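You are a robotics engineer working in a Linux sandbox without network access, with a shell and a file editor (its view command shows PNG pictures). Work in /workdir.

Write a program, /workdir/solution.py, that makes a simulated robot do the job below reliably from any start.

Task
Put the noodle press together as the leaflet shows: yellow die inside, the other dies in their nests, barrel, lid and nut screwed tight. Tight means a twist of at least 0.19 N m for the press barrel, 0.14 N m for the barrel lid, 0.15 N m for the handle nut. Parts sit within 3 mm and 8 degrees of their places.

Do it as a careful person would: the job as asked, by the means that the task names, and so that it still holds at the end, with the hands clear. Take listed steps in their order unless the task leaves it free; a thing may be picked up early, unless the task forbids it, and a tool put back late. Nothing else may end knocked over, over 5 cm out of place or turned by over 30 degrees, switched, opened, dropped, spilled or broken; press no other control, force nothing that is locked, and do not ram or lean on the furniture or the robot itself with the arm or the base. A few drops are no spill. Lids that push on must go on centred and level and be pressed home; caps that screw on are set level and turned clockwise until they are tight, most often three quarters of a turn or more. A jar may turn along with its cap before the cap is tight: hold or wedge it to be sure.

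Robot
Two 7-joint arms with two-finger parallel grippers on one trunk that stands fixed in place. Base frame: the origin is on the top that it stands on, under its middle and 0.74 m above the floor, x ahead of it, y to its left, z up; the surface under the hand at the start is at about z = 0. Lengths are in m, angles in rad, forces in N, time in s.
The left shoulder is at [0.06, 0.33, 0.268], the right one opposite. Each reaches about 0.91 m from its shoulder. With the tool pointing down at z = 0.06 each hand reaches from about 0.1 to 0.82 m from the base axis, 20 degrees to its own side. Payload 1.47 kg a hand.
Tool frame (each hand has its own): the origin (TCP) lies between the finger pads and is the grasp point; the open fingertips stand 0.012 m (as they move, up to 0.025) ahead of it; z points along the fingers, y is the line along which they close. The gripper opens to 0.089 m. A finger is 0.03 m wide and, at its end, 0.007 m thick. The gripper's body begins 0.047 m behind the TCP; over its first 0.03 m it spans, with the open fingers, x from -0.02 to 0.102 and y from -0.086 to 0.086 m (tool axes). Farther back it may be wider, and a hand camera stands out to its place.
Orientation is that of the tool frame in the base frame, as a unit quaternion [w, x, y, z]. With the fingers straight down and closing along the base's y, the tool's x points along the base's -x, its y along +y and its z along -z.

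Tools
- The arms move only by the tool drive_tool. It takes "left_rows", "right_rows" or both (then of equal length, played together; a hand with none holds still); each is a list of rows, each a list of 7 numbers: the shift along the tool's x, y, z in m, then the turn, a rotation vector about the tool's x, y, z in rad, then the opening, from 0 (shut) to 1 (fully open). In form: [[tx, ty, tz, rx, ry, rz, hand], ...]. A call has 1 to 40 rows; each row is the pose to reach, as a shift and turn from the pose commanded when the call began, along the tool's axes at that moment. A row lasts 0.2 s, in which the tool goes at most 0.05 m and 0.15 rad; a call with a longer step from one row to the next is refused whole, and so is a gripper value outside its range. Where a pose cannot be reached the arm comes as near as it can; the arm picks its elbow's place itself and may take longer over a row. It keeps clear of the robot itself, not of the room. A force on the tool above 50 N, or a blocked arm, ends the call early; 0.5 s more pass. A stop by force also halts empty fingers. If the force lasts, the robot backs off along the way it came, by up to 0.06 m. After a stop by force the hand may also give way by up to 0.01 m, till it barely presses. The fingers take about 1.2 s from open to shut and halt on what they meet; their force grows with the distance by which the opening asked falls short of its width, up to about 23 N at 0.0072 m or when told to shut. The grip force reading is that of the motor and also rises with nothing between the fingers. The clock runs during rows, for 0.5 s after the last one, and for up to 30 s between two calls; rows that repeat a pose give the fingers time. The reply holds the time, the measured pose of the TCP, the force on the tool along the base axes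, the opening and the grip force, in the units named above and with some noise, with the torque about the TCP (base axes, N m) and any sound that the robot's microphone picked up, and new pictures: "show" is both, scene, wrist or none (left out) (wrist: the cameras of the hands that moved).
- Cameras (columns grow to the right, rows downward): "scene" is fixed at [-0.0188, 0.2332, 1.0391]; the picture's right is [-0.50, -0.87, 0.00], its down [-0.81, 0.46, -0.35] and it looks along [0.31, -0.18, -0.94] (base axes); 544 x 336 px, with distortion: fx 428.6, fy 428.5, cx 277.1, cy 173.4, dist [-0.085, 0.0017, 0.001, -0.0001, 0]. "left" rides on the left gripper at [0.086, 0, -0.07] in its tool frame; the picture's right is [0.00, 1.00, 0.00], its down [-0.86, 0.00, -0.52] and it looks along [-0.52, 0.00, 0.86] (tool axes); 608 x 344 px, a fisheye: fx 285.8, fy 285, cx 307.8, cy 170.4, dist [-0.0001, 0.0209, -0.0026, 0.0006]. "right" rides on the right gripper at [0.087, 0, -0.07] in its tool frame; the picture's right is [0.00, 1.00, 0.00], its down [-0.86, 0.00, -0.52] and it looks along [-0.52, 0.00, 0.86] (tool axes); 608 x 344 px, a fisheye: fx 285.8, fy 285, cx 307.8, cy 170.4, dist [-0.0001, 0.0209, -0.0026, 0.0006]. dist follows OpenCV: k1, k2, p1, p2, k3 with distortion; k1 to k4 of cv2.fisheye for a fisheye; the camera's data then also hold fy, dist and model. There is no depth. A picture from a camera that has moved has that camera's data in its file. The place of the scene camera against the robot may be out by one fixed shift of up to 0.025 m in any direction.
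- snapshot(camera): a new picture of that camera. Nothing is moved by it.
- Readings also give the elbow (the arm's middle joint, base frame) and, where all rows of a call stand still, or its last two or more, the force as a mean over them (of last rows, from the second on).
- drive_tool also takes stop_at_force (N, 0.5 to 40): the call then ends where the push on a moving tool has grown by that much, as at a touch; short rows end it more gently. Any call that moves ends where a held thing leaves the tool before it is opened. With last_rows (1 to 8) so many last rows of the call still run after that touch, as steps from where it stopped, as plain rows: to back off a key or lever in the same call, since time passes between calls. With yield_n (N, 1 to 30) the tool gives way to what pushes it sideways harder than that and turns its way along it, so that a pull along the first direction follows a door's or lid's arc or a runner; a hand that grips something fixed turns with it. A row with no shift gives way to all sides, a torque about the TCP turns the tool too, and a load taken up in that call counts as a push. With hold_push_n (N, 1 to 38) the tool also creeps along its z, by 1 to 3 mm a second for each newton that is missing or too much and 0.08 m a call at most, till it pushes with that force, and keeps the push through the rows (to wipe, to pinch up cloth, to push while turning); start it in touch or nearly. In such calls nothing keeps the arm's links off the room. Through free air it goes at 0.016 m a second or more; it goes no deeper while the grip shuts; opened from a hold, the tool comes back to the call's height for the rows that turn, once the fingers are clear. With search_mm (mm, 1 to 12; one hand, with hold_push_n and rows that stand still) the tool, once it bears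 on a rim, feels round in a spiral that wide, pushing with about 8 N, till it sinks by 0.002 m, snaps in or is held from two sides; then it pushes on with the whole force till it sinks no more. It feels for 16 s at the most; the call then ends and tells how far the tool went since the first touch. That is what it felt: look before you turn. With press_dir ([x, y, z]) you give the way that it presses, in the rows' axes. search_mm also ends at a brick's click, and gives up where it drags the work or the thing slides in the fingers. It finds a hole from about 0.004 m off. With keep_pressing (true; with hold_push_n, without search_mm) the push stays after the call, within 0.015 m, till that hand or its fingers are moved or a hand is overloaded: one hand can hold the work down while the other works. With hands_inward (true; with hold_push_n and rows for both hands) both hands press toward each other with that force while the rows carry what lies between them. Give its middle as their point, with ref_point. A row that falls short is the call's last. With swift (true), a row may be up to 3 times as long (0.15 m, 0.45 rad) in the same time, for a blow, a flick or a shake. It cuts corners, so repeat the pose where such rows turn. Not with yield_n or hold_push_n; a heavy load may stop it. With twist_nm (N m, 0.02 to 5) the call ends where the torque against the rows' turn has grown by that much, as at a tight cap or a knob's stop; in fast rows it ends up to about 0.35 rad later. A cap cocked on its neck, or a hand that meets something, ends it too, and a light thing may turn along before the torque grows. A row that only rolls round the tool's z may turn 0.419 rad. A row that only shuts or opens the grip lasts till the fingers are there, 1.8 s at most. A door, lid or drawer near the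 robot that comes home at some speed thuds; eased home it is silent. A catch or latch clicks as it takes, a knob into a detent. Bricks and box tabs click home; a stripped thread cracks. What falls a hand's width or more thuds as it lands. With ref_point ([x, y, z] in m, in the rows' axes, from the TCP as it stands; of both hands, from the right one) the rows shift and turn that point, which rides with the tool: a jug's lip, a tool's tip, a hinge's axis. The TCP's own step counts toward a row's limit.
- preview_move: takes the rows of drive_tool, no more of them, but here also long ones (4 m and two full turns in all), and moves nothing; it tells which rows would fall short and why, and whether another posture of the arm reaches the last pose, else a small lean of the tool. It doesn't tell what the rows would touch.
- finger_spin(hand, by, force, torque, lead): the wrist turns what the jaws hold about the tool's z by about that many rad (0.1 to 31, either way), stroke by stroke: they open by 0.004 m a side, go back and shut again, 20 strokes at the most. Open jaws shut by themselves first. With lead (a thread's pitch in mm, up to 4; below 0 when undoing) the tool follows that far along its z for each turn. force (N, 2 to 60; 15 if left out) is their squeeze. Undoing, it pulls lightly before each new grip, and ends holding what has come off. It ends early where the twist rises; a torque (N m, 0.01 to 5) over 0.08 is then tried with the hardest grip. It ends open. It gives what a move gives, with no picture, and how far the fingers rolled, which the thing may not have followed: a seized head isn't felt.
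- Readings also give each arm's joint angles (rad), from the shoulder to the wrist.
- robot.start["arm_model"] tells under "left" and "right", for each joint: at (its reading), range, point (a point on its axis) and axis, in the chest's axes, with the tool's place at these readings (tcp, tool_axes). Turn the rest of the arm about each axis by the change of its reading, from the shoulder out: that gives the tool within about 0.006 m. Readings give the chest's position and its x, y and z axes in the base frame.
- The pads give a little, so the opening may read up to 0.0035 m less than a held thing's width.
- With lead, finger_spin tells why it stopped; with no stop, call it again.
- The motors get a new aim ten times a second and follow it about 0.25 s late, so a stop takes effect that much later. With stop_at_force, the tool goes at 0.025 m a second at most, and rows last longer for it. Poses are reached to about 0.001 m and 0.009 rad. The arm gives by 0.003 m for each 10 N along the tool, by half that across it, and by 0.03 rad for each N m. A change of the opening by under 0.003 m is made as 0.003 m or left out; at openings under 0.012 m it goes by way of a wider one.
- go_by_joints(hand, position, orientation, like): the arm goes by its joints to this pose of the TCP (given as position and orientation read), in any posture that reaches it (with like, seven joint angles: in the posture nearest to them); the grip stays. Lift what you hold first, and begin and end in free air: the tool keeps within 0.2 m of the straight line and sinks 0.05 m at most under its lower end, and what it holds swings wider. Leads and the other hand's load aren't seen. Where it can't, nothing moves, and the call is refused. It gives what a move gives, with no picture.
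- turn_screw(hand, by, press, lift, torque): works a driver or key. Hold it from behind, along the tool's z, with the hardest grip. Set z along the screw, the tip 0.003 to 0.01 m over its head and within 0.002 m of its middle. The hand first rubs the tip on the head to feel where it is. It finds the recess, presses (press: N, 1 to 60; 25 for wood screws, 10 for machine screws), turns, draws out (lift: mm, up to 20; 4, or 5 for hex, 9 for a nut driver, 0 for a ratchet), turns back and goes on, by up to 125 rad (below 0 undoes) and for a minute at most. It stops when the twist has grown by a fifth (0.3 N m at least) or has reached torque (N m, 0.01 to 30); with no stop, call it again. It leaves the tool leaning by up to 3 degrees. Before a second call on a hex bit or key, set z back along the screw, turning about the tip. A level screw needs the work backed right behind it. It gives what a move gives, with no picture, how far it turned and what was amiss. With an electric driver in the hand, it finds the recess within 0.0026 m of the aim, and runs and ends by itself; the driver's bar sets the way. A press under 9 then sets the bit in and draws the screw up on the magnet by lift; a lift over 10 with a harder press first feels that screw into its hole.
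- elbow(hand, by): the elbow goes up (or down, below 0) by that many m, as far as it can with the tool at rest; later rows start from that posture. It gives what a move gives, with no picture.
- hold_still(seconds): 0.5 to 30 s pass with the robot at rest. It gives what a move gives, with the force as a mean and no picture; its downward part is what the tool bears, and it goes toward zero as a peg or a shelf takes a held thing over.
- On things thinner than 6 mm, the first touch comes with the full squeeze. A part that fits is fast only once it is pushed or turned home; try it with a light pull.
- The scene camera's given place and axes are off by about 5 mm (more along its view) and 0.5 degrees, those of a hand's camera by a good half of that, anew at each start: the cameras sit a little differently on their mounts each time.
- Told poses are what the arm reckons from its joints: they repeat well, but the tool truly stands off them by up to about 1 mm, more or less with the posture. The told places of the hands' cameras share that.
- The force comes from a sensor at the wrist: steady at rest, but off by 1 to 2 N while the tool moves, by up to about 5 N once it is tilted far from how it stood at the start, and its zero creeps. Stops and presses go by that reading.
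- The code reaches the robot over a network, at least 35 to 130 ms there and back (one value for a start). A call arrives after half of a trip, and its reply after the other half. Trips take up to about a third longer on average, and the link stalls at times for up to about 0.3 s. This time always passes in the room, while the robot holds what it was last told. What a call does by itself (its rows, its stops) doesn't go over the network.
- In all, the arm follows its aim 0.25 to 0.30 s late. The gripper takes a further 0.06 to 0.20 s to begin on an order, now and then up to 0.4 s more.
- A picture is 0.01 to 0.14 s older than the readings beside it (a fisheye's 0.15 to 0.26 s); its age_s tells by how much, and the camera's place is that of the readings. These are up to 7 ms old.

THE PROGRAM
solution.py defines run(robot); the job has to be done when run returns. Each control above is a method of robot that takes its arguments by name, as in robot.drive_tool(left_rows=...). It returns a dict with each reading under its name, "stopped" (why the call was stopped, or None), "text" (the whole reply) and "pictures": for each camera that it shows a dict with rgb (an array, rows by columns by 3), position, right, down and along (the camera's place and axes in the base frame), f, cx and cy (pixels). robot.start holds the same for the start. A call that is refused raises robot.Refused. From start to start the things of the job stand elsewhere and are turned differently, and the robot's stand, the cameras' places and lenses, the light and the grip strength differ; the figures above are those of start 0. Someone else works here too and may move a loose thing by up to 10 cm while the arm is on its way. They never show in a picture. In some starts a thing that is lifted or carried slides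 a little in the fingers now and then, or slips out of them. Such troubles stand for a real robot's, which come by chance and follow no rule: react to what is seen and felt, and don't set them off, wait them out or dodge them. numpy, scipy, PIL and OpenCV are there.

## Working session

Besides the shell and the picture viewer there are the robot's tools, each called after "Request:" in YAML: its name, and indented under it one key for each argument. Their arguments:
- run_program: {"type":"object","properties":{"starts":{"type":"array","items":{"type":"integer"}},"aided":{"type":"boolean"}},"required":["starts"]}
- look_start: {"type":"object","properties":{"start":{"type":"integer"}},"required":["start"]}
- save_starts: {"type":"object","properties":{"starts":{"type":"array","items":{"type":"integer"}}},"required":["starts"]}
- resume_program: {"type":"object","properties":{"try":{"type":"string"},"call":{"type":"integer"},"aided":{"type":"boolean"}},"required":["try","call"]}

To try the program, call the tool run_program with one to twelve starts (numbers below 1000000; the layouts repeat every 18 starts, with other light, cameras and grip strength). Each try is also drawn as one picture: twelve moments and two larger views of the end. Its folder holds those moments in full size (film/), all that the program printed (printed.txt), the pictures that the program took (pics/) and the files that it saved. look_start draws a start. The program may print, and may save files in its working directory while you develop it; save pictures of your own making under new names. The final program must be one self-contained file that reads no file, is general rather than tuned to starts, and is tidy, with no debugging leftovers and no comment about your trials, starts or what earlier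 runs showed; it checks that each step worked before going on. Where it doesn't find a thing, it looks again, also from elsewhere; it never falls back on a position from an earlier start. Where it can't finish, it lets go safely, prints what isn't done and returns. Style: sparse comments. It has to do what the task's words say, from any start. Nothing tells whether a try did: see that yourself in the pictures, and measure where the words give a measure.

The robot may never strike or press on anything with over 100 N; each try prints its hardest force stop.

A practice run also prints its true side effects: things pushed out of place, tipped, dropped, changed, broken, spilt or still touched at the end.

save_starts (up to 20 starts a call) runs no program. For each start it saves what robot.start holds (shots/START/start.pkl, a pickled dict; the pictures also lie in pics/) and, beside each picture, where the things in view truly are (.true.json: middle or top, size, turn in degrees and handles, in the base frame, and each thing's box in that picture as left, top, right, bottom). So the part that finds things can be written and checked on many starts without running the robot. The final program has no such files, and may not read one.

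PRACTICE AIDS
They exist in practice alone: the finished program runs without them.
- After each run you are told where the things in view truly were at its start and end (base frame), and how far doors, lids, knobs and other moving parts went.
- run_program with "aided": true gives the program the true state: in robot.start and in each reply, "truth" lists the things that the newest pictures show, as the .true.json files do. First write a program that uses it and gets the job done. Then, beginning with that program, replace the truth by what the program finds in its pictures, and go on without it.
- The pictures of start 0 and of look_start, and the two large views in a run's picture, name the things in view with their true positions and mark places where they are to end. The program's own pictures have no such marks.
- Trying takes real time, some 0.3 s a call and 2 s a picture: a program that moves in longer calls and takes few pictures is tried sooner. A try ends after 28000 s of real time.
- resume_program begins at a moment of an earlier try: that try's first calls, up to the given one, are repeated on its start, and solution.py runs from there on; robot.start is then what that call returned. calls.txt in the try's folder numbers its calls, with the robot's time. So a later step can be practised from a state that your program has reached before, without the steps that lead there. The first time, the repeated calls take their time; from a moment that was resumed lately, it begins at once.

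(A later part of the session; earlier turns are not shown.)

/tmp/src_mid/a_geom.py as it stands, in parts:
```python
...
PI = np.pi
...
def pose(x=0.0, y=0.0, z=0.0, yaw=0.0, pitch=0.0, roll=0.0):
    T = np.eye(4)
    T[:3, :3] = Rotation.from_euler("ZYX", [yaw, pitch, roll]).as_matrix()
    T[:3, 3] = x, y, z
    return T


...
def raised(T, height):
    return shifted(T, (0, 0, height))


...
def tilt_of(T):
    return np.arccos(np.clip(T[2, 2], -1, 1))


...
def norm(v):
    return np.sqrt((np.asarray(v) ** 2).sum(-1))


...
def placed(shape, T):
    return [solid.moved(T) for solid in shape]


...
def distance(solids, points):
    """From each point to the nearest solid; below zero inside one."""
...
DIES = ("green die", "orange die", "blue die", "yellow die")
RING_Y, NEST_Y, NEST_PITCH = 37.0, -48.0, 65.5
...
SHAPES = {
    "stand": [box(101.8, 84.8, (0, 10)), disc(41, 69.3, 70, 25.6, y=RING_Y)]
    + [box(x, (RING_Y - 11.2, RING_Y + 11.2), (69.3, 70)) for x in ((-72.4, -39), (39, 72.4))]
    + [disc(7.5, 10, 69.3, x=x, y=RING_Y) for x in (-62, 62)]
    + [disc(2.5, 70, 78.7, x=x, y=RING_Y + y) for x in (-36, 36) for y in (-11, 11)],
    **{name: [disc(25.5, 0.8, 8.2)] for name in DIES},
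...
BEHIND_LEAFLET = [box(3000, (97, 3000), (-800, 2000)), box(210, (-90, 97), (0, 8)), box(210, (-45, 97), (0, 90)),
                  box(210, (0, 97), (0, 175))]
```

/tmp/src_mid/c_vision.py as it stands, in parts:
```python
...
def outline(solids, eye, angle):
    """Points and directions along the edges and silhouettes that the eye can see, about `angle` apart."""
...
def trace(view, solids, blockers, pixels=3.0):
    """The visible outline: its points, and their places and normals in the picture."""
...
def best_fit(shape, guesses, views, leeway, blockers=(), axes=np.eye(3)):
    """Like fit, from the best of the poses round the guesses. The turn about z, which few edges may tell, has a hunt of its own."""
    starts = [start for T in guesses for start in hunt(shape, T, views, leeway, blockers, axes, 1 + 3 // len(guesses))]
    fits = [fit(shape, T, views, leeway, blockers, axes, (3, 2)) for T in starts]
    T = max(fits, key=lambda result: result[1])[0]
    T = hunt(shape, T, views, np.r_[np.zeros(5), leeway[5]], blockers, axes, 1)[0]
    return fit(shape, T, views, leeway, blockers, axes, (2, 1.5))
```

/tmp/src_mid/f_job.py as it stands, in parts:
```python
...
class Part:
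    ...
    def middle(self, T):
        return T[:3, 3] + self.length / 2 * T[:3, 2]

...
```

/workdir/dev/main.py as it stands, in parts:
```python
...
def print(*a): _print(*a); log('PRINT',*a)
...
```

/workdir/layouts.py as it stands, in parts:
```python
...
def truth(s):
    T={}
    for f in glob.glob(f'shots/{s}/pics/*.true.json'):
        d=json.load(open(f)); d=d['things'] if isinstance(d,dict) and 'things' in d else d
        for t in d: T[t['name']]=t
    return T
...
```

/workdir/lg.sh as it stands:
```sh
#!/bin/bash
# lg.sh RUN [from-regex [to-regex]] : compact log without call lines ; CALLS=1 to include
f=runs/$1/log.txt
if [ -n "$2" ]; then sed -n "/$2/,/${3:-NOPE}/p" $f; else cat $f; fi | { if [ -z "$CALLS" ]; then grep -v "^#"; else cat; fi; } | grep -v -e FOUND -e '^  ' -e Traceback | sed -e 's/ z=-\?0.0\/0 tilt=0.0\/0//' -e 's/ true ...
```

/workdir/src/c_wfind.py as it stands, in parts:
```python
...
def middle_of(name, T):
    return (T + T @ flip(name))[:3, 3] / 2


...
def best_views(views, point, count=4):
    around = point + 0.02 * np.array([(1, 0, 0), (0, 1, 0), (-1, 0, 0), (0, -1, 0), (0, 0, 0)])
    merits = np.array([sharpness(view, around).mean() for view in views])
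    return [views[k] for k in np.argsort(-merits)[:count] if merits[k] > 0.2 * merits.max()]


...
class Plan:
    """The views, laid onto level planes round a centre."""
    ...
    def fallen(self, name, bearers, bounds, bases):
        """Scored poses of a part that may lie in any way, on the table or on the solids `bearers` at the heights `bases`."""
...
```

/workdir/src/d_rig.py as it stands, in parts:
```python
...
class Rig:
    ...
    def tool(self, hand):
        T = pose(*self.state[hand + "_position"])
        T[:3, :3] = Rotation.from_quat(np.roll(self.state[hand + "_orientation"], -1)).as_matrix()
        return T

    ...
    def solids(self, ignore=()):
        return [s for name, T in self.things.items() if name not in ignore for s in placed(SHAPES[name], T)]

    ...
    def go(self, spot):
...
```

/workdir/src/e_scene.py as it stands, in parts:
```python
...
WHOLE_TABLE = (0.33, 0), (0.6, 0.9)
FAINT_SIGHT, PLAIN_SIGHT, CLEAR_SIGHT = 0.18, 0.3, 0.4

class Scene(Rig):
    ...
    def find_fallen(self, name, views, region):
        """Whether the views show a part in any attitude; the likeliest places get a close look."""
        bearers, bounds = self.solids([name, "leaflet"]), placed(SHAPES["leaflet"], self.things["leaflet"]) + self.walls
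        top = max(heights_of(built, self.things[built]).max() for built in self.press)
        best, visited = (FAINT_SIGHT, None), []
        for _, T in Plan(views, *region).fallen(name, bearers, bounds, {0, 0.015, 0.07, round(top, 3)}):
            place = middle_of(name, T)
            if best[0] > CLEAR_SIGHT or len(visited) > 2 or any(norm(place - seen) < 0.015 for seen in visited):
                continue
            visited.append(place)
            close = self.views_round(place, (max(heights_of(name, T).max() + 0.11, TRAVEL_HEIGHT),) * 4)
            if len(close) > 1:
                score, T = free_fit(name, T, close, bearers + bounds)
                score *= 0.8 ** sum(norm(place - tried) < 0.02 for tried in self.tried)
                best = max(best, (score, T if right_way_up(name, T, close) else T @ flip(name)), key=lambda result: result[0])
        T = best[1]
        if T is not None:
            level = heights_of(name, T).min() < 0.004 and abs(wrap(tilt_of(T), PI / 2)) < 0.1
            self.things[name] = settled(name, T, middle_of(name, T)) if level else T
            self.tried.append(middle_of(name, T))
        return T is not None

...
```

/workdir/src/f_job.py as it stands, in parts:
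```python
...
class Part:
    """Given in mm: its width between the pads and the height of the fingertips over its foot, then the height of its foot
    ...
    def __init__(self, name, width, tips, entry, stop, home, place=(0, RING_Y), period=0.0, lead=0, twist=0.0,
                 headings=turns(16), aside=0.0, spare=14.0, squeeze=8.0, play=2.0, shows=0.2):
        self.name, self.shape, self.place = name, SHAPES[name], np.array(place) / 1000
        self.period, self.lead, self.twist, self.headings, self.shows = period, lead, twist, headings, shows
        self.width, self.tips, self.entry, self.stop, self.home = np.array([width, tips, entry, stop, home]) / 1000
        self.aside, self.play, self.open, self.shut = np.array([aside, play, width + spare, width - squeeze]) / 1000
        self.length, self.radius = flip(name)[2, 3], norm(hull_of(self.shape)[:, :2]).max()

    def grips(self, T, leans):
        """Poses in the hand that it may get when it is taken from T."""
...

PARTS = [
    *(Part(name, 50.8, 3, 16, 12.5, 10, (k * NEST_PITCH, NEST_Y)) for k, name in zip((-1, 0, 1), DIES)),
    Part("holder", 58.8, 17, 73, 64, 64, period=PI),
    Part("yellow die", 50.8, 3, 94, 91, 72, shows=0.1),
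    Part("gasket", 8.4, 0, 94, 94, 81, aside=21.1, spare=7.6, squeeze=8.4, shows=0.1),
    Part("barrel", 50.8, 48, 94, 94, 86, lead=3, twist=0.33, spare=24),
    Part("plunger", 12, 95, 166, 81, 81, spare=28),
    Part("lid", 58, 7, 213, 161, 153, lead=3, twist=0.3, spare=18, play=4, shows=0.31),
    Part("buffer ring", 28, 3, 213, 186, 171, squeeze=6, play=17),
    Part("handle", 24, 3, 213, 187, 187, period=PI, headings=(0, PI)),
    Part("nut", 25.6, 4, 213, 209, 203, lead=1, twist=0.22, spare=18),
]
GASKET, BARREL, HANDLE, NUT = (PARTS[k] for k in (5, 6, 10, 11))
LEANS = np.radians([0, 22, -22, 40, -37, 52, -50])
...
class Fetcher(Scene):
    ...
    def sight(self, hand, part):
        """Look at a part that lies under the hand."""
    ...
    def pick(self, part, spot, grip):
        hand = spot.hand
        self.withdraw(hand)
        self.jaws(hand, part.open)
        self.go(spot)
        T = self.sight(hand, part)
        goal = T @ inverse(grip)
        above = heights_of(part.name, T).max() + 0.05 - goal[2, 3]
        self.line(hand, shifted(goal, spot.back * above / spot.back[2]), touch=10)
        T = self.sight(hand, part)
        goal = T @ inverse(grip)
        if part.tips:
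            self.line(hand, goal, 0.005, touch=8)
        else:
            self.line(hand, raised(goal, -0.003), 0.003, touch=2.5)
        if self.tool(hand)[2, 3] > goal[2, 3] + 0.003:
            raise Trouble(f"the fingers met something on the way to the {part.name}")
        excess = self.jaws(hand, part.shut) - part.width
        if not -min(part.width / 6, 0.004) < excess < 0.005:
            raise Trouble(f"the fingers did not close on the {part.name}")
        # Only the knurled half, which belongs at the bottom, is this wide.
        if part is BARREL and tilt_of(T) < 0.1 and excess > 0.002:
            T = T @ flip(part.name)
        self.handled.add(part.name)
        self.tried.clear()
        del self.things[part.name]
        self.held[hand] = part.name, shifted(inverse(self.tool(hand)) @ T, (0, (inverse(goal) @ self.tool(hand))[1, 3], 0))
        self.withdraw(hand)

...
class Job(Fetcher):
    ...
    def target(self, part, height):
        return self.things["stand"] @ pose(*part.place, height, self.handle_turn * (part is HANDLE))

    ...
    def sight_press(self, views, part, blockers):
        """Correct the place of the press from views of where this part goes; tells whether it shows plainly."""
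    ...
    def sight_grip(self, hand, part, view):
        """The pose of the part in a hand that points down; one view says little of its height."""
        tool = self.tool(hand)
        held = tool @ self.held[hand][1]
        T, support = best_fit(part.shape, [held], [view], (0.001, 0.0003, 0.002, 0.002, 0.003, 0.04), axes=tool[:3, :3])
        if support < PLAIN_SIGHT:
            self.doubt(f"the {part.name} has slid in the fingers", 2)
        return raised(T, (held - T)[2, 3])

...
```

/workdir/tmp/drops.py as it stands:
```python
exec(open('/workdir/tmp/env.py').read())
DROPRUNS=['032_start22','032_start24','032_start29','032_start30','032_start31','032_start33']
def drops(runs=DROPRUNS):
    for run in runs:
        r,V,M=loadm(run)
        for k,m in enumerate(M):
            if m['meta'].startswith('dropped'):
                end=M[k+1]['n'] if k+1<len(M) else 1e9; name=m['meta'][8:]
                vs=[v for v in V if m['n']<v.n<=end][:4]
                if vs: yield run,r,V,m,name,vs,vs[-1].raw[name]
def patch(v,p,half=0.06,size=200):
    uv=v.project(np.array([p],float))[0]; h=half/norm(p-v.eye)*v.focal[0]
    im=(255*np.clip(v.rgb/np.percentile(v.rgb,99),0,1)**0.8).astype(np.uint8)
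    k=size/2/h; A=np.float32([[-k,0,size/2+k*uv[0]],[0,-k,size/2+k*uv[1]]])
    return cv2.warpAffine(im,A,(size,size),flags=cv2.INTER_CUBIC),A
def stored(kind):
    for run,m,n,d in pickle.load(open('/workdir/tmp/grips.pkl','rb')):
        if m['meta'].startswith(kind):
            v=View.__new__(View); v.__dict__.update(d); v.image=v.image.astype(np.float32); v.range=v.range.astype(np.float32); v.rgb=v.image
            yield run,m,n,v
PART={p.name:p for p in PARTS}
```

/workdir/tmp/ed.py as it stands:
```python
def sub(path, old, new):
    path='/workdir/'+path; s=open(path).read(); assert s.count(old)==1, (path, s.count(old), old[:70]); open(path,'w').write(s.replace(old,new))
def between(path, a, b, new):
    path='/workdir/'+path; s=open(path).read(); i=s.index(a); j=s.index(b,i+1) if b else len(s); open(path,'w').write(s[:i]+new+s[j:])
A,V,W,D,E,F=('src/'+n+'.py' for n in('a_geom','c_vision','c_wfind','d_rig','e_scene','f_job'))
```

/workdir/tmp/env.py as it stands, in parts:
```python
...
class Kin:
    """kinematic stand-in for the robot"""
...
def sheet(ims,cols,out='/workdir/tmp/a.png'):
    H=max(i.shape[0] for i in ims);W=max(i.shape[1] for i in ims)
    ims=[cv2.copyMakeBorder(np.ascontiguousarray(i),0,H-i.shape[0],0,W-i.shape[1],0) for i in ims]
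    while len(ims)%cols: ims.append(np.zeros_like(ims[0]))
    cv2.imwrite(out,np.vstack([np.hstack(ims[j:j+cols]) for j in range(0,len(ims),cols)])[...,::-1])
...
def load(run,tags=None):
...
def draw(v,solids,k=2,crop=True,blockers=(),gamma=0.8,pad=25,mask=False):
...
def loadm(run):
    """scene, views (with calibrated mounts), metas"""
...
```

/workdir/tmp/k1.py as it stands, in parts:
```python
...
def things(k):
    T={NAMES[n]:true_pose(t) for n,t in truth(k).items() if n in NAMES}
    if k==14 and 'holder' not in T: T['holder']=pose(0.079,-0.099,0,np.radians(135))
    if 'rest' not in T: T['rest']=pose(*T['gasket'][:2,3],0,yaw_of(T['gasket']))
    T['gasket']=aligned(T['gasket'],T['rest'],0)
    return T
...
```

```bash
cd /workdir && for r in 8 10 16 24 2 14; do echo "== $r"; grep -h "^GRIP" runs/033_start$r/log.txt | sed -e 's/ tilt=[0-9.]*\//  t/' -e 's/ yaw=[-0-9\/]*//' -e 's/, /,/g' -e 's/\.0\b//g' -e 's/^GRIP //' -e 's/ ch \[[^]]*\]//' ; done
```

```text
== 8
green die err=[-1.6,-0.4] z=54.1/52  t0 s=0.53 free s=0.42 [1.7,-3.3,0.9] slide [0,-0,0]
orange die err=[0.8,0.3] z=53.1/52  t0 s=0.75 free s=0.59 [2.7,-4.5,3.2] slide [-0,0,1]
blue die err=[-1.9,1.2] z=53.5/52  t0 s=0.73 free s=0.53 [3,-3.9,1.3] slide [-0,-1,0]
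holder err=[-0.5,-0.3] z=108.7/109  t0 s=0.49 free s=0.49 [0.8,-0,0.5] slide [0,1,-0]
yellow die err=[0.7,-1.1] z=131.4/130  t0 s=0.71 free s=0.57 [2.9,-4.3,3.2] slide [0,-0,0]
gasket err=[-0.3,-0.7] z=130.8/130  t1 s=0.66 free s=0.64 [0.5,-1.1,0.6] slide [-0,-0,0]
barrel err=[-0.4,-0.2] z=129.6/130  t0 s=0.59 free s=0.62 [-2,0.8,-0.8] slide [-1,-0,0]
plunger err=[-0.1,-0.1] z=203.9/201  t0 s=0.61 free s=0.62 [0.7,-0.4,-0.6] slide [0,1,1]
lid err=[1.1,0] z=249.5/249  t0 s=0.60 free s=0.61 [0.1,-0.5,-0.7] slide [-0,0,-0]
buffer ring err=[-0.9,-1] z=248.6/249  t0 s=0.54 free s=0.53 [-0.7,0.6,-0.8] slide [-0,0,0]
handle err=[0.1,-0.1] z=246.2/246  t0 s=0.66 free s=0.68 [0.1,3.4,-0.7] slide [-0,0,3]
== 10
green die err=[-0,-1.2] z=53/52  t0 s=0.62 free s=0.61 [1,-0.2,-0.5] slide [-1,-0,0]
orange die err=[-0.8,0] z=53.5/52  t0 s=0.53 free s=0.52 [0.4,-1.2,-0] slide [-0,-0,0]
blue die err=[-0.3,-0.5] z=52.9/52  t0 s=0.61 free s=0.61 [0.5,-1.2,-0.1] slide [-1,0,1]
holder err=[-0.3,0.1] z=108.4/107  t0 s=0.42 free s=0.45 [-0.6,1.9,0.6] slide [0,1,2]
yellow die err=[0.2,1] z=132/131  t0 s=0.71 free s=0.71 [1.3,-1.5,-0.3] slide [-0,0,0]
gasket err=[-0.2,1] z=130.9/130  t1 s=0.63 free s=0.62 [0.1,-1.1,0.6] slide [1,-1,0]
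barrel err=[0,-0.3] z=129.4/130  t0 s=0.52 free s=0.51 [0,-1.9,-1.6] slide [-1,0,0]
plunger err=[0.2,1.6] z=203.2/202  t0 s=0.52 free s=0.54 [2.2,-4.2,0.6] slide [0,0,-1]
lid err=[-0.7,0.8] z=250.1/249  t0 s=0.52 free s=0.52 [1.1,-0.7,-0.9] slide [0,1,0]
buffer ring err=[-1.4,0.3] z=250.5/251  t0 s=0.52 free s=0.55 [-1.8,-0.8,-1.6] slide [-0,-1,-2]
handle err=[-0.1,-0.9] z=245.2/245  t0 s=0.54 free s=0.60 [0.7,4.4,1.5] slide [0,-0,3]
handle err=[-0.5,-1] z=248.6/248  t0 s=0.54 free s=0.57 [-1.1,0.3,-0.6] slide [-0,-0,-0]
nut err=[-0.6,0.8] z=250.3/249  t0 s=0.71 free s=0.72 [1.6,-1.6,-0.5] slide [-0,-0,1]
== 16
green die err=[1.9,-1] z=53.4/52  t0 s=0.72 free s=0.72 [0.9,-1.2,-0.2] slide [-1,1,0]
orange die err=[-0.1,-0.1] z=52.6/51  t0 s=0.62 free s=0.66 [1.4,-2.7,2.2] slide [-1,0,1]
blue die err=[0.4,-0.3] z=53.1/52  t0 s=0.75 free s=0.72 [1,-1.4,0.1] slide [-1,0,1]
holder err=[0.7,-1] z=108.8/109  t0 s=0.54 free s=0.55 [-1.8,0.1,0.3] slide [-1,-2,0]
yellow die err=[-0,-0.4] z=131.6/130  t0 s=0.56 free s=0.52 [3.4,-3.6,2.7] slide [-2,-0,1]
gasket err=[1.1,-0.8] z=134/130  t3 s=0.52 free s=0.54 [1.7,-3.8,0.7] slide [0,1,1]
barrel err=[1.5,-0.7] z=129.7/130  t0 s=0.48 free s=0.54 [-1.6,-0.1,-0.9] slide [1,-1,-0]
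plunger err=[1.4,0.3] z=203.1/202  t0 s=0.54 free s=0.55 [0.1,-2.3,-0.8] slide [-0,-0,-1]
lid err=[0.3,0.9] z=250.4/250  t0 s=0.60 free s=0.61 [0.9,-0.6,-0.8] slide [0,-0,-1]
buffer ring err=[0.5,-1.5] z=249/249  t0 s=0.60 free s=0.65 [-2.6,0.9,-1.8] slide [-1,-0,-0]
handle err=[-0.3,-1.3] z=249.2/249  t0 s=0.71 free s=0.71 [-0.2,-0,-0] slide [1,0,0]
nut err=[-0.1,-0.3] z=249.2/249  t0 s=0.57 free s=0.64 [1.5,-2.4,6] slide [-2,1,1]
== 24
green die err=[-0.4,0] z=53.9/52  t0 s=0.65 free s=0.64 [0,-1.7,0] slide [-0,1,0]
orange die err=[-1.3,0.2] z=53.7/52  t0 s=0.63 free s=0.62 [0.8,-1.6,-0.3] slide [-1,-0,0]
blue die err=[0.3,-0.1] z=53.8/52  t0 s=0.71 free s=0.62 [4.4,-5,3.2] slide [0,0,0]
holder err=[0,0.1] z=107.5/107  t0 s=0.57 free s=0.57 [-0.3,1.4,0.1] slide [-0,-0,1]
yellow die err=[0.2,-0.7] z=131.7/130  t0 s=0.71 free s=0.72 [1.7,-1,-0.5] slide [-1,1,0]
gasket err=[-0.9,-0.1] z=131.3/130  t1 s=0.65 free s=0.60 [0.3,-2.1,0.3] slide [0,0,0]
barrel err=[-0.8,-0.2] z=129.6/130  t0 s=0.57 free s=0.59 [-1.1,0.5,-0.7] slide [-0,0,0]
plunger err=[-0.1,-1] z=204.7/202  t0 s=0.68 free s=0.68 [0.6,-2.8,-0.6] slide [1,-1,-1]
lid err=[0.1,0.5] z=250.4/249  t0 s=0.58 free s=0.62 [0.6,-2,1.1] slide [-0,0,-0]
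buffer ring err=[-1.8,0.6] z=248.2/249  t0 s=0.57 free s=0.62 [-2.1,1.2,-2] slide [-0,1,-0]
handle err=[-1.2,0.1] z=249.5/249  t0 s=0.64 free s=0.64 [-1.3,-0.1,0.1] slide [-1,-1,0]
nut err=[-0.2,-0.2] z=249.6/249  t0 s=0.80 free s=0.80 [0.5,-0.8,-0.7] slide [1,1,1]
== 2
green die err=[-0.1,-0.5] z=54/53  t0 s=0.59 free s=0.59 [1.6,-2,0.2] slide [1,0,0]
orange die err=[-0.2,-0.4] z=53.8/53  t0 s=0.81 free s=0.80 [1.6,-1.8,-0.2] slide [1,-1,0]
blue die err=[0.1,-0.2] z=53.3/52  t0 s=0.59 free s=0.56 [2.9,-1.7,0.5] slide [1,1,0]
holder err=[-0.3,-1.1] z=110.7/109  t0 s=0.45 free s=0.44 [2.1,-2,0.8] slide [-0,-1,-0]
yellow die err=[-1.5,0.5] z=131.1/130  t0 s=0.40 free s=0.46 [-0.3,5.2,8.6] slide [-0,1,0]
gasket err=[-1.7,-0.1] z=130.6/129  t2 s=0.59 free s=0.61 [-1.2,-1.1,1.1] slide [0,-0,-0]
barrel err=[0.4,0.5] z=130/130  t0 s=0.56 free s=0.56 [-1.1,-1.4,-1.5] slide [-1,-0,0]
plunger err=[-0.1,0.5] z=203.3/202  t0 s=0.63 free s=0.61 [1.2,-1.4,-0.6] slide [-0,0,-1]
lid err=[-0.1,-0.5] z=250.2/249  t0 s=0.56 free s=0.59 [1.9,-2.1,1.5] slide [-0,0,-0]
buffer ring err=[-0.2,0] z=249.2/249  t1 s=0.57 free s=0.60 [-0.3,0.1,-1.4] slide [1,1,-0]
handle err=[-0.3,-0.4] z=250.2/250  t0 s=0.66 free s=0.67 [-0.4,-1.1,-0.3] slide [-1,-0,-0]
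nut err=[-1.6,0] z=250.7/249  t0 s=0.58 free s=0.60 [0.4,-1.7,-1.4] slide [-1,0,-0]
== 14
green die err=[0.2,-1.2] z=53.6/52  t0 s=0.54 free s=0.55 [1,-1.1,-0.6] slide [1,0,0]
orange die err=[-0.4,-0.9] z=53/52  t0 s=0.68 free s=0.70 [1.2,-0.8,-0.5] slide [1,-1,0]
blue die err=[1.1,-0.6] z=53.8/52  t0 s=0.52 free s=0.52 [1.4,-1.3,-0.8] slide [-0,0,0]
holder err=[-0.1,-0.4] z=108.3/109  t0 s=0.41 free s=0.40 [1.3,0.9,-0] slide [1,1,0]
yellow die err=[-0.2,-0.6] z=131.4/130  t0 s=0.67 free s=0.68 [0.1,-0.6,-0.7] slide [0,-1,0]
gasket err=[0.6,-0.2] z=132.3/130  t2 s=0.44 free s=0.47 [-1.2,-1.5,-2.6] slide [-2,0,-1]
barrel err=[-0.5,-0.9] z=129.3/130  t0 s=0.49 free s=0.53 [-3.2,-0.1,-1.1] slide [-0,-1,0]
plunger err=[0.2,0.3] z=203.4/202  t0 s=0.53 free s=0.52 [-0.5,-0.5,0.2] slide [-1,-1,-1]
lid err=[-0.4,0.2] z=250.8/250  t0 s=0.41 free s=0.43 [-0.3,-1.1,-0.8] slide [-1,0,-1]
buffer ring err=[0.5,-0.8] z=249.6/250  t1 s=0.48 free s=0.43 [-1.1,-0.3,-1] slide [-0,1,-1]
handle err=[1.6,-1] z=248.9/249  t0 s=0.44 free s=0.41 [-0.4,-0.3,-0.7] slide [0,0,-0]
nut err=[-0.4,0] z=250.2/249  t0 s=0.65 free s=0.68 [-1.9,-0.9,-1.3] slide [-1,0,0]
```

```bash
cd /workdir && for r in 2 10 16 24; do echo "== $r"; ./lg.sh 033_start$r | grep -v -e '^SIGHT.*s=0\.[4-9]' -e ^PRESS -e ^GRIP -e '^=====' | sed -e 's/ yaw=[-0-9\/]*//' | grep -B2 -A9 "^PRINT" | cut -c1-120; done; grep -h "^CHECK" runs/033_*/log.txt | sed -E 's/^CHECK ([a-z]+).* s=([0-9.]+) off.*/\1 \2/' | sort | awk '{a[$1]=a[$1]" "$2} END{for(k in a) print k,a[k]}'
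```

```text
== 2
PICK gasket left 0.2 lean 0
CHECK gasket err=[-2.9,-3.6] z=81.0/79 tilt=0.0/16 s=0.22 off [-1.1,-5.1]
PRINT the gasket does not seem to sit in its place
--- again gasket call 194 cpu 71
CHECK gasket err=[0.8,-1.4] z=81.0/79 tilt=0.0/16 s=0.18 off [2.1,-2.9]
SEARCH gasket err=[-1.3,1.4] z=81.0/79 tilt=0.0/16 True
PICK barrel right 0.5 lean 52
PUT barrel 0.3 [ 0.462  -0.2652  0.0527]
PICK barrel right 0.1 lean 0
CHECK barrel err=[-0.3,1.0] z=94.0/94 tilt=0.0/0 s=0.46 off [0.9,1.0]
CHECK barrel err=[-0.7,-0.8] z=94.0/94 tilt=0.0/0 s=0.37 off [0.9,0.8]
CHECK barrel err=[0.1,-0.8] z=86.0/86 tilt=0.0/0 s=0.36 off [-0.5,0.7]
--
CHECK nut err=[-0.1,0.7] z=209.0/209 tilt=0.0/0 s=0.50 off [-0.7,0.1]
CHECK nut err=[-0.7,0.6] z=203.0/203 tilt=0.0/0 s=0.60 off [-0.2,0.5]
PRINT the press is put together
== 10
PICK blue die left 1.0 lean 22
PUT blue die 0.3 [0.3666 0.4486 0.0347]
PRINT the blue die slipped out
--- again blue die call 124 cpu 59
CLOSE blue die s=0.61 4 [0.385 0.433 0.005] tilt 2 up
SEARCH blue die err=[0.4,0.5] False
PICK blue die left 0.5 lean 0
SIGHT blue die err=[-20.9,52.7] s=0.09
PRINT the blue die is not where it was
--- again blue die call 149 cpu 68
CLOSE blue die s=0.56 4 [0.406 0.38  0.005] tilt 2 up
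SEARCH blue die err=[-0.1,0.3] False
PICK blue die left 0.6 lean 0
CHECK blue die err=[-0.2,0.1] z=10.0/10 tilt=0.0/0 s=0.67 off [-1.4,1.5]
PICK holder left 1.4 lean 37
PUT holder 0.3 [0.3721 0.4809 0.0476]
PICK holder left 0.3 lean 0
CHECK holder err=[-0.5,-0.0] z=64.0/64 tilt=0.0/0 s=0.37 off [0.2,0.5]
--
CHECK buffer ring err=[-0.1,-0.3] z=171.0/171 tilt=0.0/0 s=0.51 off [0.3,-0.6]
PICK handle left 0.5 lean 0
PRINT the handle does not go in
--- again handle call 474 cpu 126
PUT handle 0.4 [ 0.1902 -0.0005  0.0337]
PRINT the handle slipped out
--- again handle call 480 cpu 128
CLOSE handle s=0.37 4 [ 0.188 -0.001  0.008] tilt 1 up
CLOSE handle s=0.04 4 [0.333 0.12  0.02 ] tilt 113 up
CLOSE handle s=0.04 4 [0.299 0.172 0.03 ] tilt 62 up
SEARCH handle err=[0.3,-0.1] False
PICK handle right 1.1 lean 0
CHECK handle err=[-0.4,-2.3] z=187.0/187 tilt=0.0/0 s=0.46 off [0.2,-0.3]
PICK nut left 0.3 lean 0
CHECK nut err=[-0.9,-0.1] z=209.0/209 tilt=0.0/0 s=0.40 off [-0.0,0.9]
CHECK nut err=[-0.5,-1.1] z=209.0/209 tilt=0.0/0 s=0.49 off [-0.2,0.7]
CHECK nut err=[-0.0,-1.1] z=203.0/203 tilt=0.0/0 s=0.46 off [0.9,0.2]
PRINT the press is put together
== 16
PICK plunger left 0.0 lean 0
CHECK plunger err=[-0.4,6.8] z=81.0/81 tilt=0.0/0 s=0.31 off [-2.1,8.1]
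PRINT the plunger does not seem to sit in its place
--- again plunger call 301 cpu 83
CHECK plunger err=[0.6,-1.2] z=81.0/81 tilt=0.0/0 s=0.39 off [-1.0,-0.6]
SEARCH plunger err=[1.6,-0.6] z=81.0/81 tilt=0.0/0 True
PICK lid left 0.2 lean 0
CHECK lid err=[0.3,-0.2] z=161.0/161 tilt=0.0/0 s=0.50 off [-0.3,2.0]
CHECK lid err=[0.8,-0.8] z=161.0/161 tilt=0.0/0 s=0.51 off [-0.0,-0.4]
CHECK lid err=[-0.1,-0.7] z=153.0/153 tilt=0.0/0 s=0.50 off [0.2,-0.2]
PICK buffer ring left 0.3 lean 0
PRINT the buffer ring slipped out
--- again buffer ring call 364 cpu 93
CLOSE buffer ring s=0.60 4 [ 0.21  -0.173  0.006] tilt 4 up
SEARCH buffer ring err=[0.8,-1.1] False
PICK buffer ring left 0.4 lean 0
CHECK buffer ring err=[0.5,-0.4] z=171.0/171 tilt=0.0/0 s=0.53 off [-0.1,-0.2]
PICK handle left 0.4 lean 0
CHECK handle err=[0.2,-1.2] z=187.0/187 tilt=0.0/0 s=0.49 off [0.3,-2.0]
PICK nut left 0.3 lean 0
CHECK nut err=[1.0,-0.9] z=209.0/209 tilt=0.0/0 s=0.36 off [-0.1,-0.0]
CHECK nut err=[0.6,-0.0] z=209.0/209 tilt=0.0/0 s=0.52 off [-0.1,0.3]
CHECK nut err=[-0.1,-0.2] z=203.0/203 tilt=0.0/0 s=0.49 off [-0.5,0.0]
PRINT the press is put together
== 24
PICK holder right 0.2 lean 0
SIGHT holder err=[-44.7,-59.1] s=0.06
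PRINT the holder is not where it was
--- again holder call 137 cpu 60
SEARCH holder err=[-0.2,0.1] False
PICK holder right 0.2 lean 0
CHECK holder err=[0.2,0.2] z=64.0/64 tilt=0.0/0 s=0.46 off [-0.9,-0.1]
PICK yellow die right 0.3 lean 0
CHECK yellow die err=[-0.3,-0.4] z=72.0/72 tilt=0.0/0 s=0.29 off [-0.0,0.2]
PICK gasket left 0.6 lean 0
PRINT the gasket slipped out
--- again gasket call 212 cpu 72
CLOSE gasket s=0.49 4 [0.354 0.342 0.016] tilt 18 up
SEARCH gasket err=[-0.6,1.0] z=14.3/3 tilt=18.1/17 False
PICK gasket right 0.3 lean 18
PRINT the fingers met something on the way to the gasket
--- again gasket call 245 cpu 96
CLOSE gasket s=0.48 4 [0.355 0.342 0.017] tilt 18 up
CLOSE gasket s=0.03 4 [0.323 0.353 0.003] tilt 22 up
SEARCH gasket err=[-0.3,0.3] z=14.5/3 tilt=18.1/17 False
PICK gasket right 0.3 lean 18
PUT gasket 0.4 [0.4081 0.1905 0.0308]
PICK gasket left 0.5 lean 0
CHECK gasket err=[-0.5,-0.3] z=81.0/81 tilt=0.0/0 s=0.20 off [0.2,-1.4]
PICK barrel left 1.2 lean 52
--
PUT handle 0.4 [ 0.3073 -0.33    0.037 ]
PICK handle left 0.9 lean 0
PRINT the handle slipped out
--- again handle call 539 cpu 163
CLOSE handle s=0.43 4 [ 0.31  -0.33   0.008] tilt 2 up
SEARCH handle err=[-1.2,0.5] False
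PICK handle left 1.2 lean 0
CHECK handle err=[-0.1,-0.0] z=187.0/187 tilt=0.0/0 s=0.49 off [-0.5,0.6]
PICK nut right 0.5 lean 0
CHECK nut err=[-0.5,-0.7] z=209.0/209 tilt=0.0/0 s=0.52 off [0.0,0.5]
CHECK nut err=[0.2,-0.5] z=209.0/209 tilt=0.0/0 s=0.46 off [0.6,-0.3]
CHECK nut err=[-0.4,-0.2] z=203.0/203 tilt=0.0/0 s=0.40 off [-0.0,0.6]
PRINT the press is put together
orange  0.55 0.60 0.68 0.69 0.69 0.71
barrel  0.34 0.34 0.35 0.36 0.37 0.41 0.45 0.45 0.45 0.45 0.45 0.45 0.46 0.46 0.47 0.48 0.48 0.50
nut  0.26 0.26 0.27 0.36 0.40 0.40 0.46 0.46 0.49 0.49 0.50 0.50 0.52 0.52 0.60
buffer  0.44 0.45 0.51 0.51 0.53 0.61
lid  0.34 0.45 0.45 0.46 0.46 0.47 0.48 0.49 0.49 0.49 0.49 0.50 0.50 0.51 0.52 0.52 0.53 0.55
yellow  0.15 0.17 0.23 0.23 0.23 0.29
gasket  0.14 0.18 0.20 0.22 0.23 0.24 0.25
plunger  0.29 0.31 0.39 0.42 0.45 0.49 0.51
holder  0.31 0.37 0.38 0.41 0.43 0.46
handle  0.35 0.46 0.49 0.49 0.52
green  0.62 0.63 0.65 0.65 0.69 0.71
blue  0.59 0.65 0.65 0.65 0.67 0.68
```

```bash
cd /workdir && export OMP_NUM_THREADS=1 && cat > tmp/g4.py <<'EOF'
exec(open('/workdir/tmp/drops.py').read())
old=pickle.load(open('tmp/grips.pkl','rb')); print(len(old),old[0][1].keys(),old[0][3].keys(),{k:getattr(v,'dtype',None) for k,v in old[0][3].items() if hasattr(v,'dtype')})
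have={o[0] for o in old}
for run in sys.argv[1:]:
    if run in have: continue
    r,V,M=loadm(run); byn={v.n:v for v in V}
    for m in M:
        k=m['meta'].split()[0]
        v=byn.get(m['n']) if k=='grip' else byn.get(m['n']+1) if k=='check' else None
        if v is None: continue
        d={a:b for a,b in v.__dict__.items() if a!='rgb'}; d['image']=v.image.astype(np.float16); d['range']=v.range.astype(np.float16)
        old.append((run,m,m['meta'].split(' ',1)[1],d))
    del r,V,byn
pickle.dump(old,open('tmp/grips.pkl','wb')); print(len(old))
EOF
python tmp/g4.py 033_start2 033_start10 033_start14 033_start16 033_start24 | cut -c1-400; ls -la tmp/grips.pkl
cat > tmp/g5.py <<'EOF'
exec(open('/workdir/tmp/drops.py').read())
job=Job(Kin(0)); out={}
for run,m,n,v in stored('grip'):
    p=PART[n]; g=m['held'][v.hand][1]; T0=v.tool@g; c=np.array(v.raw[n]['centre']); R=v.tool[:3,:3]
    job.things={a:b.copy() for a,b in m['things'].items()}; job.press=list(m['press'])
    job.sight_press([v],p,placed(p.shape,T0)); tg=job.target(p,0)[:3,3]
    if n in DIES[:3]+('holder',): true=(v.truth['stand']@pose(*p.place))[:3,3]
    else: true=np.array(v.raw['holder']['centre'])
    pe=((tg-true)*(1,1,0))@R
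    row=[]
    for lee in (None,(0.0004,0.0003,0.002,0.002,0.003,0.04),(0.001,0.0003,0.002,0.002,0.003,0.04)):
        T=best_fit(p.shape,[T0],[v],lee,axes=R)[0] if lee else T0
        row.append(((p.middle(T)-c)@R-pe)*1000)
    out.setdefault(n,[]).append(row)
    if n=='gasket': print(run,np.array(row)[:,:2].round(1).tolist())
for n,a in out.items():
    a=np.array(a); print(f'{n[:7]:8}',len(a),'x mean',a[...,0].mean(0).round(1),'rms',np.sqrt((a[...,0]**2).mean(0)).round(1),'max',np.abs(a[...,0]).max(0).round(1),'y rms',np.sqrt((a[...,1]**2).mean(0)).round(1)[2],'z mean',a[...,2].mean(0).round(1),'sd',a[...,2].std(0).round(1))
EOF
python tmp/g5.py
```

```text
432 dict_keys(['n', 'meta', 'things', 'held', 'mounts', 'press']) dict_keys(['mount', 'told', 'focal', 'centre', 'bend', 'range', 'image', 'floor', 'hand', 'tag', 'tool', 'truth', 'n', 'width', 'raw']) {'mount': dtype('float64'), 'told': dtype('float64'), 'focal': dtype('float64'), 'centre': dtype('float64'), 'bend': dtype('float64'), 'range': dtype('float16'), 'image': dtype('float16'), 'floor': 
583
-rw-r--r-- 1 agent agent 980577217 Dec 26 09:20 tmp/grips.pkl
030_start0 [[-0.4, 0.7], [-0.6, 0.7], [-0.3, 0.7]]
030_start2 [[-0.2, -1.0], [0.1, -0.2], [0.2, -0.3]]
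030_start3 [[0.8, 1.7], [0.7, 0.3], [-0.6, 0.9]]
030_start4 [[-0.4, 1.5], [-0.7, 1.1], [-0.5, 1.1]]
030_start5 [[0.0, -1.5], [0.2, -0.8], [0.3, -0.8]]
030_start6 [[-1.2, -1.0], [-0.4, -1.1], [0.2, -1.4]]
031_start1 [[0.9, 0.1], [1.5, -0.2], [1.5, -0.2]]
031_start14 [[-0.4, -0.9], [-1.1, -0.5], [-0.8, -0.3]]
031_start15 [[1.2, -1.8], [-0.2, -2.1], [-0.6, -1.7]]
031_start17 [[-0.6, -0.0], [-0.1, -0.1], [0.0, -0.1]]
031_start3 [[0.7, 0.5], [0.3, -0.1], [0.2, -0.1]]
031_start9 [[-1.0, -0.7], [-1.2, -0.4], [-0.9, -0.3]]
032_start22 [[-0.2, -1.0], [0.4, -0.9], [0.2, -0.8]]
032_start24 [[-0.8, -0.3], [-0.5, -0.2], [-0.7, -0.3]]
032_start33 [[0.2, 0.3], [-0.8, 0.4], [-0.9, 0.5]]
028_start11 [[-1.0, 0.6], [-1.0, 0.5], [-0.9, 0.5]]
028_start12 [[-0.5, 0.5], [-0.2, -0.5], [-0.4, -0.6]]
028_start13 [[-2.3, -1.0], [-1.7, -0.2], [0.5, -1.6]]
033_start2 [[1.0, 1.0], [-0.2, 0.8], [-0.7, 0.5]]
033_start10 [[-0.9, -0.8], [-1.5, 0.0], [-1.4, -0.0]]
033_start14 [[0.8, -0.1], [0.7, 0.1], [-0.0, 0.1]]
033_start16 [[-1.8, -2.3], [-0.7, -1.9], [-0.7, -1.9]]
033_start24 [[-0.2, 1.0], [-0.5, 0.1], [-0.6, 0.0]]
green d  24 x mean [-0.2  0.6  0.7] rms [1.2 1.2 1.3] max [2.3 2.4 3.1] y rms 0.8 z mean [ 0.6 -0.8 -0.9] sd [0.3 0.5 0.6]
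orange   23 x mean [-0.5  0.2  0.5] rms [1.  0.7 1. ] max [1.8 1.8 2.2] y rms 0.6 z mean [ 0.5 -0.7 -1. ] sd [0.4 0.5 0.4]
blue di  24 x mean [-0.   0.7  0.9] rms [1.  1.1 1.3] max [2.6 2.1 3. ] y rms 0.9 z mean [ 0.6 -0.8 -1. ] sd [0.3 0.6 0.6]
holder   24 x mean [0.2 0.2 0.3] rms [1.2 0.8 0.8] max [2.5 1.7 2. ] y rms 0.6 z mean [-0.  -0.6 -0.6] sd [0.4 0.9 1. ]
yellow   22 x mean [-0.7  0.   0.2] rms [1.  0.7 0.8] max [1.9 1.6 1.7] y rms 0.6 z mean [ 0.5 -0.6 -0.8] sd [0.4 0.5 0.5]
gasket   23 x mean [-0.3 -0.3 -0.3] rms [0.9 0.8 0.7] max [2.3 1.7 1.5] y rms 0.9 z mean [ 0.8 -0.9 -0.7] sd [0.5 0.9 1.7]
barrel   19 x mean [ 0.1  0.1 -0.2] rms [1.4 1.1 1.1] max [3.5 2.4 2.1] y rms 0.6 z mean [-0.1  0.2  0.4] sd [0.2 0.4 0.3]
plunger  17 x mean [-1.4 -1.1 -0.6] rms [1.8 1.5 1.1] max [3.4 2.8 2.5] y rms 0.7 z mean [ 0.9 -0.2 -0.9] sd [0.4 0.9 1.4]
lid      17 x mean [-0.1  0.6  0.9] rms [1.1 1.3 1.1] max [2.2 2.6 2.2] y rms 0.7 z mean [-0.  -1.  -1.3] sd [0.6 0.6 0.5]
buffer   17 x mean [-0.7 -0.9 -1.2] rms [1.  1.2 1.4] max [2.6 2.1 2.1] y rms 0.6 z mean [0.8 0.5 0.7] sd [0.7 0.8 0.7]
handle   17 x mean [-0.3 -0.4 -0.5] rms [1.1 0.9 0.9] max [2.2 1.5 1.6] y rms 0.7 z mean [-0.1 -0.1 -0. ] sd [0.9 0.5 0.5]
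nut      16 x mean [0.2 0.7 1. ] rms [1.1 1.  1.2] max [2.5 1.7 2. ] y rms 0.7 z mean [ 0.5 -0.5 -0.9] sd [0.4 0.7 0.4]
```

```bash
cd /workdir && export OMP_NUM_THREADS=1 && cat > tmp/g6.py <<'EOF'
import pickle,sys,glob
for run in sys.argv[1:]:
    f=open(f'/workdir/runs/{run}/views.pkl','rb'); pickle.load(f); last=None; out=[]
    try:
        while 1:
            x=pickle.load(f)
            if 'gasket' in x['seen'] and 'holder' in x['truth']:
                g=x['truth']['gasket']; h=x['truth']['holder']
                if g['centre'][2]>0.07 and g['centre'][2]<0.1:
                    s=(x['tag'].split()[-1],[round(1000*(a-b)) for a,b in zip(g['centre'][:2],h['centre'])],g['foot_top_z'],g['tilt'])
                    if last is None or s[1:]!=last[1:]: out.append(s)
                    last=s
    except EOFError: pass
    print(run,out)
EOF
python tmp/g6.py 033_start2 033_start16 033_start10 031_start14 031_start15 028_start13 030_start3 030_start6
```

```text
033_start2 [('gasket', [1, -1], [0.079, 0.101], 16), ('barrel', [0, 1], [0.081, 0.086], 0), ('barrel', [1, 1], [0.081, 0.086], 0), ('plunger', [0, 0], [0.081, 0.086], 0), ('lid', [1, 0], [0.081, 0.086], 0), ('handle', [0, 0], [0.081, 0.086], 0), ('nut', [0, 1], [0.081, 0.086], 0)]
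033_start16 [('gasket', [1, -1], [0.081, 0.086], 0), ('barrel', [0, -1], [0.081, 0.086], 0), ('barrel', [1, -1], [0.081, 0.086], 0), ('plunger', [0, -1], [0.081, 0.086], 0), ('nut', [0, 0], [0.081, 0.086], 0)]
033_start10 [('gasket', [1, 0], [0.081, 0.086], 0), ('barrel', [0, 0], [0.081, 0.086], 0), ('barrel', [1, -1], [0.081, 0.086], 0), ('plunger', [0, -1], [0.081, 0.086], 0), ('lid', [0, 0], [0.081, 0.086], 0), ('nut', [0, 1], [0.081, 0.086], 0)]
031_start14 [('gasket', [0, 2], [0.079, 0.104], 19)]
031_start15 [('gasket', [-1, -2], [0.077, 0.106], 20), ('barrel', [0, 0], [0.081, 0.086], 0), ('barrel', [0, 1], [0.081, 0.086], 0), ('lid', [0, 0], [0.081, 0.086], 0), ('lid', [0, 1], [0.081, 0.086], 0), ('handle', [0, 0], [0.081, 0.086], 0)]
028_start13 [('gasket', [0, -1], [0.081, 0.086], 0), ('barrel', [1, -1], [0.081, 0.086], 0), ('plunger', [0, 0], [0.081, 0.086], 0)]
030_start3 [('gasket', [-3, 1], [0.077, 0.107], 21), ('barrel', [0, -1], [0.081, 0.086], 0), ('barrel', [1, 0], [0.081, 0.086], 0)]
030_start6 [('gasket', [0, -1], [0.081, 0.086], 0), ('barrel', [1, -1], [0.081, 0.086], 0), ('barrel', [1, 0], [0.081, 0.086], 0), ('lid', [1, -1], [0.081, 0.086], 0), ('handle', [1, 0], [0.081, 0.086], 0), ('nut', [1, -1], [0.081, 0.086], 0)]
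```

```bash
cd /workdir && export OMP_NUM_THREADS=1 && python - <<'EOF'
exec(open('/workdir/tmp/ed.py').read())
between(E,'        for _, T in Plan(views, *region).fallen(','            visited.append(place)','''        for hint, T in Plan(views, *region).fallen(name, bearers, bounds, {0, 0.015, 0.07, round(top, 3)}):
            place = middle_of(name, T)
            if hint < 0.4 * best[0] or len(visited) > 2 or any(norm(place - seen) < 0.015 for seen in visited):
                continue
''')
sub(E,'''            self.tried.append(middle_of(name, T))
''','')
sub(E,'FAINT_SIGHT, PLAIN_SIGHT, CLEAR_SIGHT = 0.18, 0.3, 0.4','FAINT_SIGHT, PLAIN_SIGHT = 0.18, 0.3')
sub(F,'''        self.go(spot)
        T = self.sight(hand, part)
''','''        self.go(spot)
        self.tried.append(middle_of(part.name, self.things[part.name]))
        T = self.sight(hand, part)
''')
sub(F,'''        """The pose of the part in a hand that points down; one view says little of its height."""''','''        """The pose of the part in a hand that points down; it may have slid, but not upward."""''')
sub(F,'(0.001, 0.0003, 0.002, 0.002, 0.003, 0.04)','(0.0006, 0.0003, 0.002, 0.002, 0.003, 0.04)')
sub(F,'return raised(T, (held - T)[2, 3])','return raised(T, min((held - T)[2, 3], 0))')
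between(F,'PARTS = [','GASKET, BARREL','''PARTS = [
    *(Part(name, 50.8, 3, 16, 12.5, 10, (k * NEST_PITCH, NEST_Y), play=2) for k, name in zip((-1, 0, 1), DIES)),
    Part("holder", 58.8, 17, 73, 64, 64, period=PI, play=4),
    Part("yellow die", 50.8, 3, 94, 91, 72, play=2, shows=0.1),
    Part("gasket", 8.4, 0, 94, 94, 81, aside=21.1, spare=7.6, squeeze=8.4, shows=0.1),
    Part("barrel", 50.8, 48, 94, 94, 86, lead=3, twist=0.33, spare=24),
    Part("plunger", 12, 95, 166, 81, 81, spare=28),
    Part("lid", 58, 7, 213, 161, 153, lead=3, twist=0.3, spare=18, play=4, shows=0.31),
    Part("buffer ring", 28, 3, 213, 186, 171, squeeze=6, play=17),
    Part("handle", 24, 3, 213, 187, 187, period=PI, headings=(0, PI)),
    Part("nut", 25.6, 4, 213, 209, 203, lead=1, twist=0.22, spare=18, play=3),
]
''')
sub(F,'play=2.0, shows','play=6.0, shows')
EOF
cat > tmp/g7.py <<'EOF'
exec(open('/workdir/tmp/drops.py').read()); out=[]
for run,r,V,m,name,vs,t in drops(sys.argv[2:]):
    if run[-2:]=='30' and name=='handle': continue
    r.things=dict(m['things']); last=r.things.pop(name)[:3,3]
    top=max([0.07]+[r.things[n][2,3]+PART[n].length for n in m['press'][1:]]); c=np.array(t['centre'])
    F=Plan(vs,last[:2],(0.3,0.3)).fallen(name,r.solids(['leaflet']),placed(SHAPES['leaflet']+BEHIND_LEAFLET,r.things['leaflet']),{0,0.015,0.07,round(top,3)})
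    k=[i for i,(s,T) in enumerate(F) if norm(middle_of(name,T)-c)<0.012]
    out.append((run,name,m,t,F[k[0]][1] if k else None))
    wrong=max([s for s,T in F if norm(middle_of(name,T)-c)>0.03]+[0])
    if not k or k[0] or F[0][0]<0.25 or wrong>0.4*F[0][0]: print(run[-2:],name,'rank',k[:1],[round(float(F[i][0]),2) for i in k[:1]],f'wrong {wrong:.2f} tilt',t['tilt'],c[2],flush=True)
pickle.dump(out,open(f'tmp/fell{sys.argv[1]}.pkl','wb'))
EOF
(timeout 570 python tmp/g7.py 1 032_start22 032_start24 032_start29 > tmp/o1.txt 2>&1 & timeout 570 python tmp/g7.py 2 032_start30 032_start31 032_start33 > tmp/o2.txt 2>&1; wait); cat tmp/o1.txt tmp/o2.txt
```

```text
22 plunger rank [0] [0.42] wrong 0.21 tilt 0 0.066
22 lid rank [0] [0.45] wrong 0.26 tilt 13 0.025
24 plunger rank [0] [0.47] wrong 0.26 tilt 104 0.019
24 lid rank [0] [0.51] wrong 0.47 tilt 172 0.029
24 buffer ring rank [0] [0.52] wrong 0.23 tilt 0 0.006
24 nut rank [5] [0.0] wrong 0.31 tilt 0 0.09
29 holder rank [1] [0.4] wrong 0.52 tilt 0 0.015
29 gasket rank [0] [0.34] wrong 0.25 tilt 0 0.073
29 barrel rank [0] [0.32] wrong 0.26 tilt 90 0.028
29 plunger rank [0] [0.48] wrong 0.25 tilt 99 0.013
29 lid rank [1] [0.47] wrong 0.59 tilt 180 0.033
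30 barrel rank [0] [0.38] wrong 0.19 tilt 0 0.134
30 plunger rank [0] [0.46] wrong 0.24 tilt 99 0.013
30 lid rank [0] [0.5] wrong 0.35 tilt 0 0.009
30 buffer ring rank [0] [0.5] wrong 0.22 tilt 180 0.006
31 holder rank [0] [0.48] wrong 0.44 tilt 0 0.015
31 barrel rank [0] [0.33] wrong 0.18 tilt 90 0.028
31 lid rank [0] [0.52] wrong 0.42 tilt 0 0.009
31 buffer ring rank [0] [0.58] wrong 0.38 tilt 180 0.006
31 handle rank [] [] wrong 0.18 tilt 90 0.012
33 barrel rank [0] [0.25] wrong 0.19 tilt 90 0.028
33 plunger rank [0] [0.46] wrong 0.20 tilt 99 0.013
33 lid rank [0] [0.46] wrong 0.30 tilt 180 0.009
33 handle rank [0] [0.41] wrong 0.24 tilt 0 0.008
33 nut rank [0] [0.39] wrong 0.29 tilt 90 0.012
```

```bash
cd /workdir && export OMP_NUM_THREADS=1 && cat > tmp/g8.py <<'EOF'
exec(open('/workdir/tmp/drops.py').read()); ims=[]
want=sys.argv[2:]
for run,r,V,m,name,vs,t in drops(sorted({'032_start'+w[:2] for w in want})):
    if run[-2:]+name.split()[0] not in want: continue
    r.things=dict(m['things']); last=r.things.pop(name)[:3,3]
    top=max([0.07]+[r.things[n][2,3]+PART[n].length for n in m['press'][1:]]); c=np.array(t['centre'])
    bl=r.solids(['leaflet']); bo=placed(SHAPES['leaflet']+BEHIND_LEAFLET,r.things['leaflet'])
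    F=Plan(vs,last[:2],(0.3,0.3)).fallen(name,bl,bo,{0,0.015,0.07,round(top,3)})
    s,T=[(s,T) for s,T in F if norm(middle_of(name,T)-c)>0.03][0]; p=middle_of(name,T)
    near=min(vs[-1].raw,key=lambda n:norm(vs[-1].raw[n]['centre']-p)); bv=best_views(vs,p)
    print(run[-2:],name,round(s,2),p.round(3),'tilt',round(np.degrees(tilt_of(T))),near,round(norm(vs[-1].raw[near]['centre']-p),3),'leaflet gap',distance(bo,p).round(3),len(bv),[len(trace(v,placed(SHAPES[name],T),bl+bo)[0]) for v in bv],[len(outline(placed(SHAPES[name],T),v.eye,3/286)[0]) for v in bv])
    for v in (bv+bv)[:2]: ims.append(cv2.resize(np.ascontiguousarray(draw(v,[placed(SHAPES[name],T)],k=3,blockers=bl+bo)),(200,180)))
sheet(ims,6,f'/workdir/tmp/a{sys.argv[1]}.png')
EOF
(python tmp/g8.py 1 24lid 24nut 29holder 29lid > tmp/o1.txt 2>&1 & python tmp/g8.py 2 30lid 31holder 31lid 31buffer 33lid 33nut > tmp/o2.txt 2>&1; wait); cat tmp/o1.txt tmp/o2.txt; python -c "
import cv2,numpy as np
cv2.imwrite('tmp/a.png',np.vstack([cv2.imread('tmp/a1.png'),cv2.imread('tmp/a2.png')]))"
```

```text
24 lid 0.47 [0.562 0.07  0.025] tilt 63 leaflet 0.214 leaflet gap 0.003 2 [86, 69] [125, 108]
24 nut 0.31 [ 0.212 -0.194  0.019] tilt 114 buffer ring 0.015 leaflet gap 0.352 2 [44, 38] [44, 38]
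29 holder 0.52 [ 0.567 -0.041  0.029] tilt 55 blue die 0.103 leaflet gap 0.027 2 [196, 222] [196, 223]
29 lid 0.59 [ 0.313 -0.352  0.074] tilt 131 barrel 0.067 leaflet gap 0.26 1 [135] [135]
30 lid 0.35 [ 0.373 -0.426  0.042] tilt 109 plunger 0.034 leaflet gap 0.188 2 [156, 147] [158, 154]
31 holder 0.44 [0.452 0.066 0.111] tilt 133 stand 0.09 leaflet gap 0.151 2 [217, 39] [218, 237]
31 lid 0.42 [0.487 0.099 0.096] tilt 117 stand 0.118 leaflet gap 0.113 1 [94] [94]
31 buffer ring 0.38 [ 0.443 -0.114  0.013] tilt 70 barrel 0.041 leaflet gap 0.119 4 [50, 28, 46, 45] [63, 62, 55, 54]
33 lid 0.3 [ 0.157 -0.23   0.035] tilt 103 plunger 0.029 leaflet gap 0.373 2 [126, 118] [132, 118]
33 nut 0.29 [ 0.381 -0.06   0.067] tilt 72 yellow die 0.033 leaflet gap 0.164 4 [23, 13, 17, 19] [58, 57, 53, 53]
```

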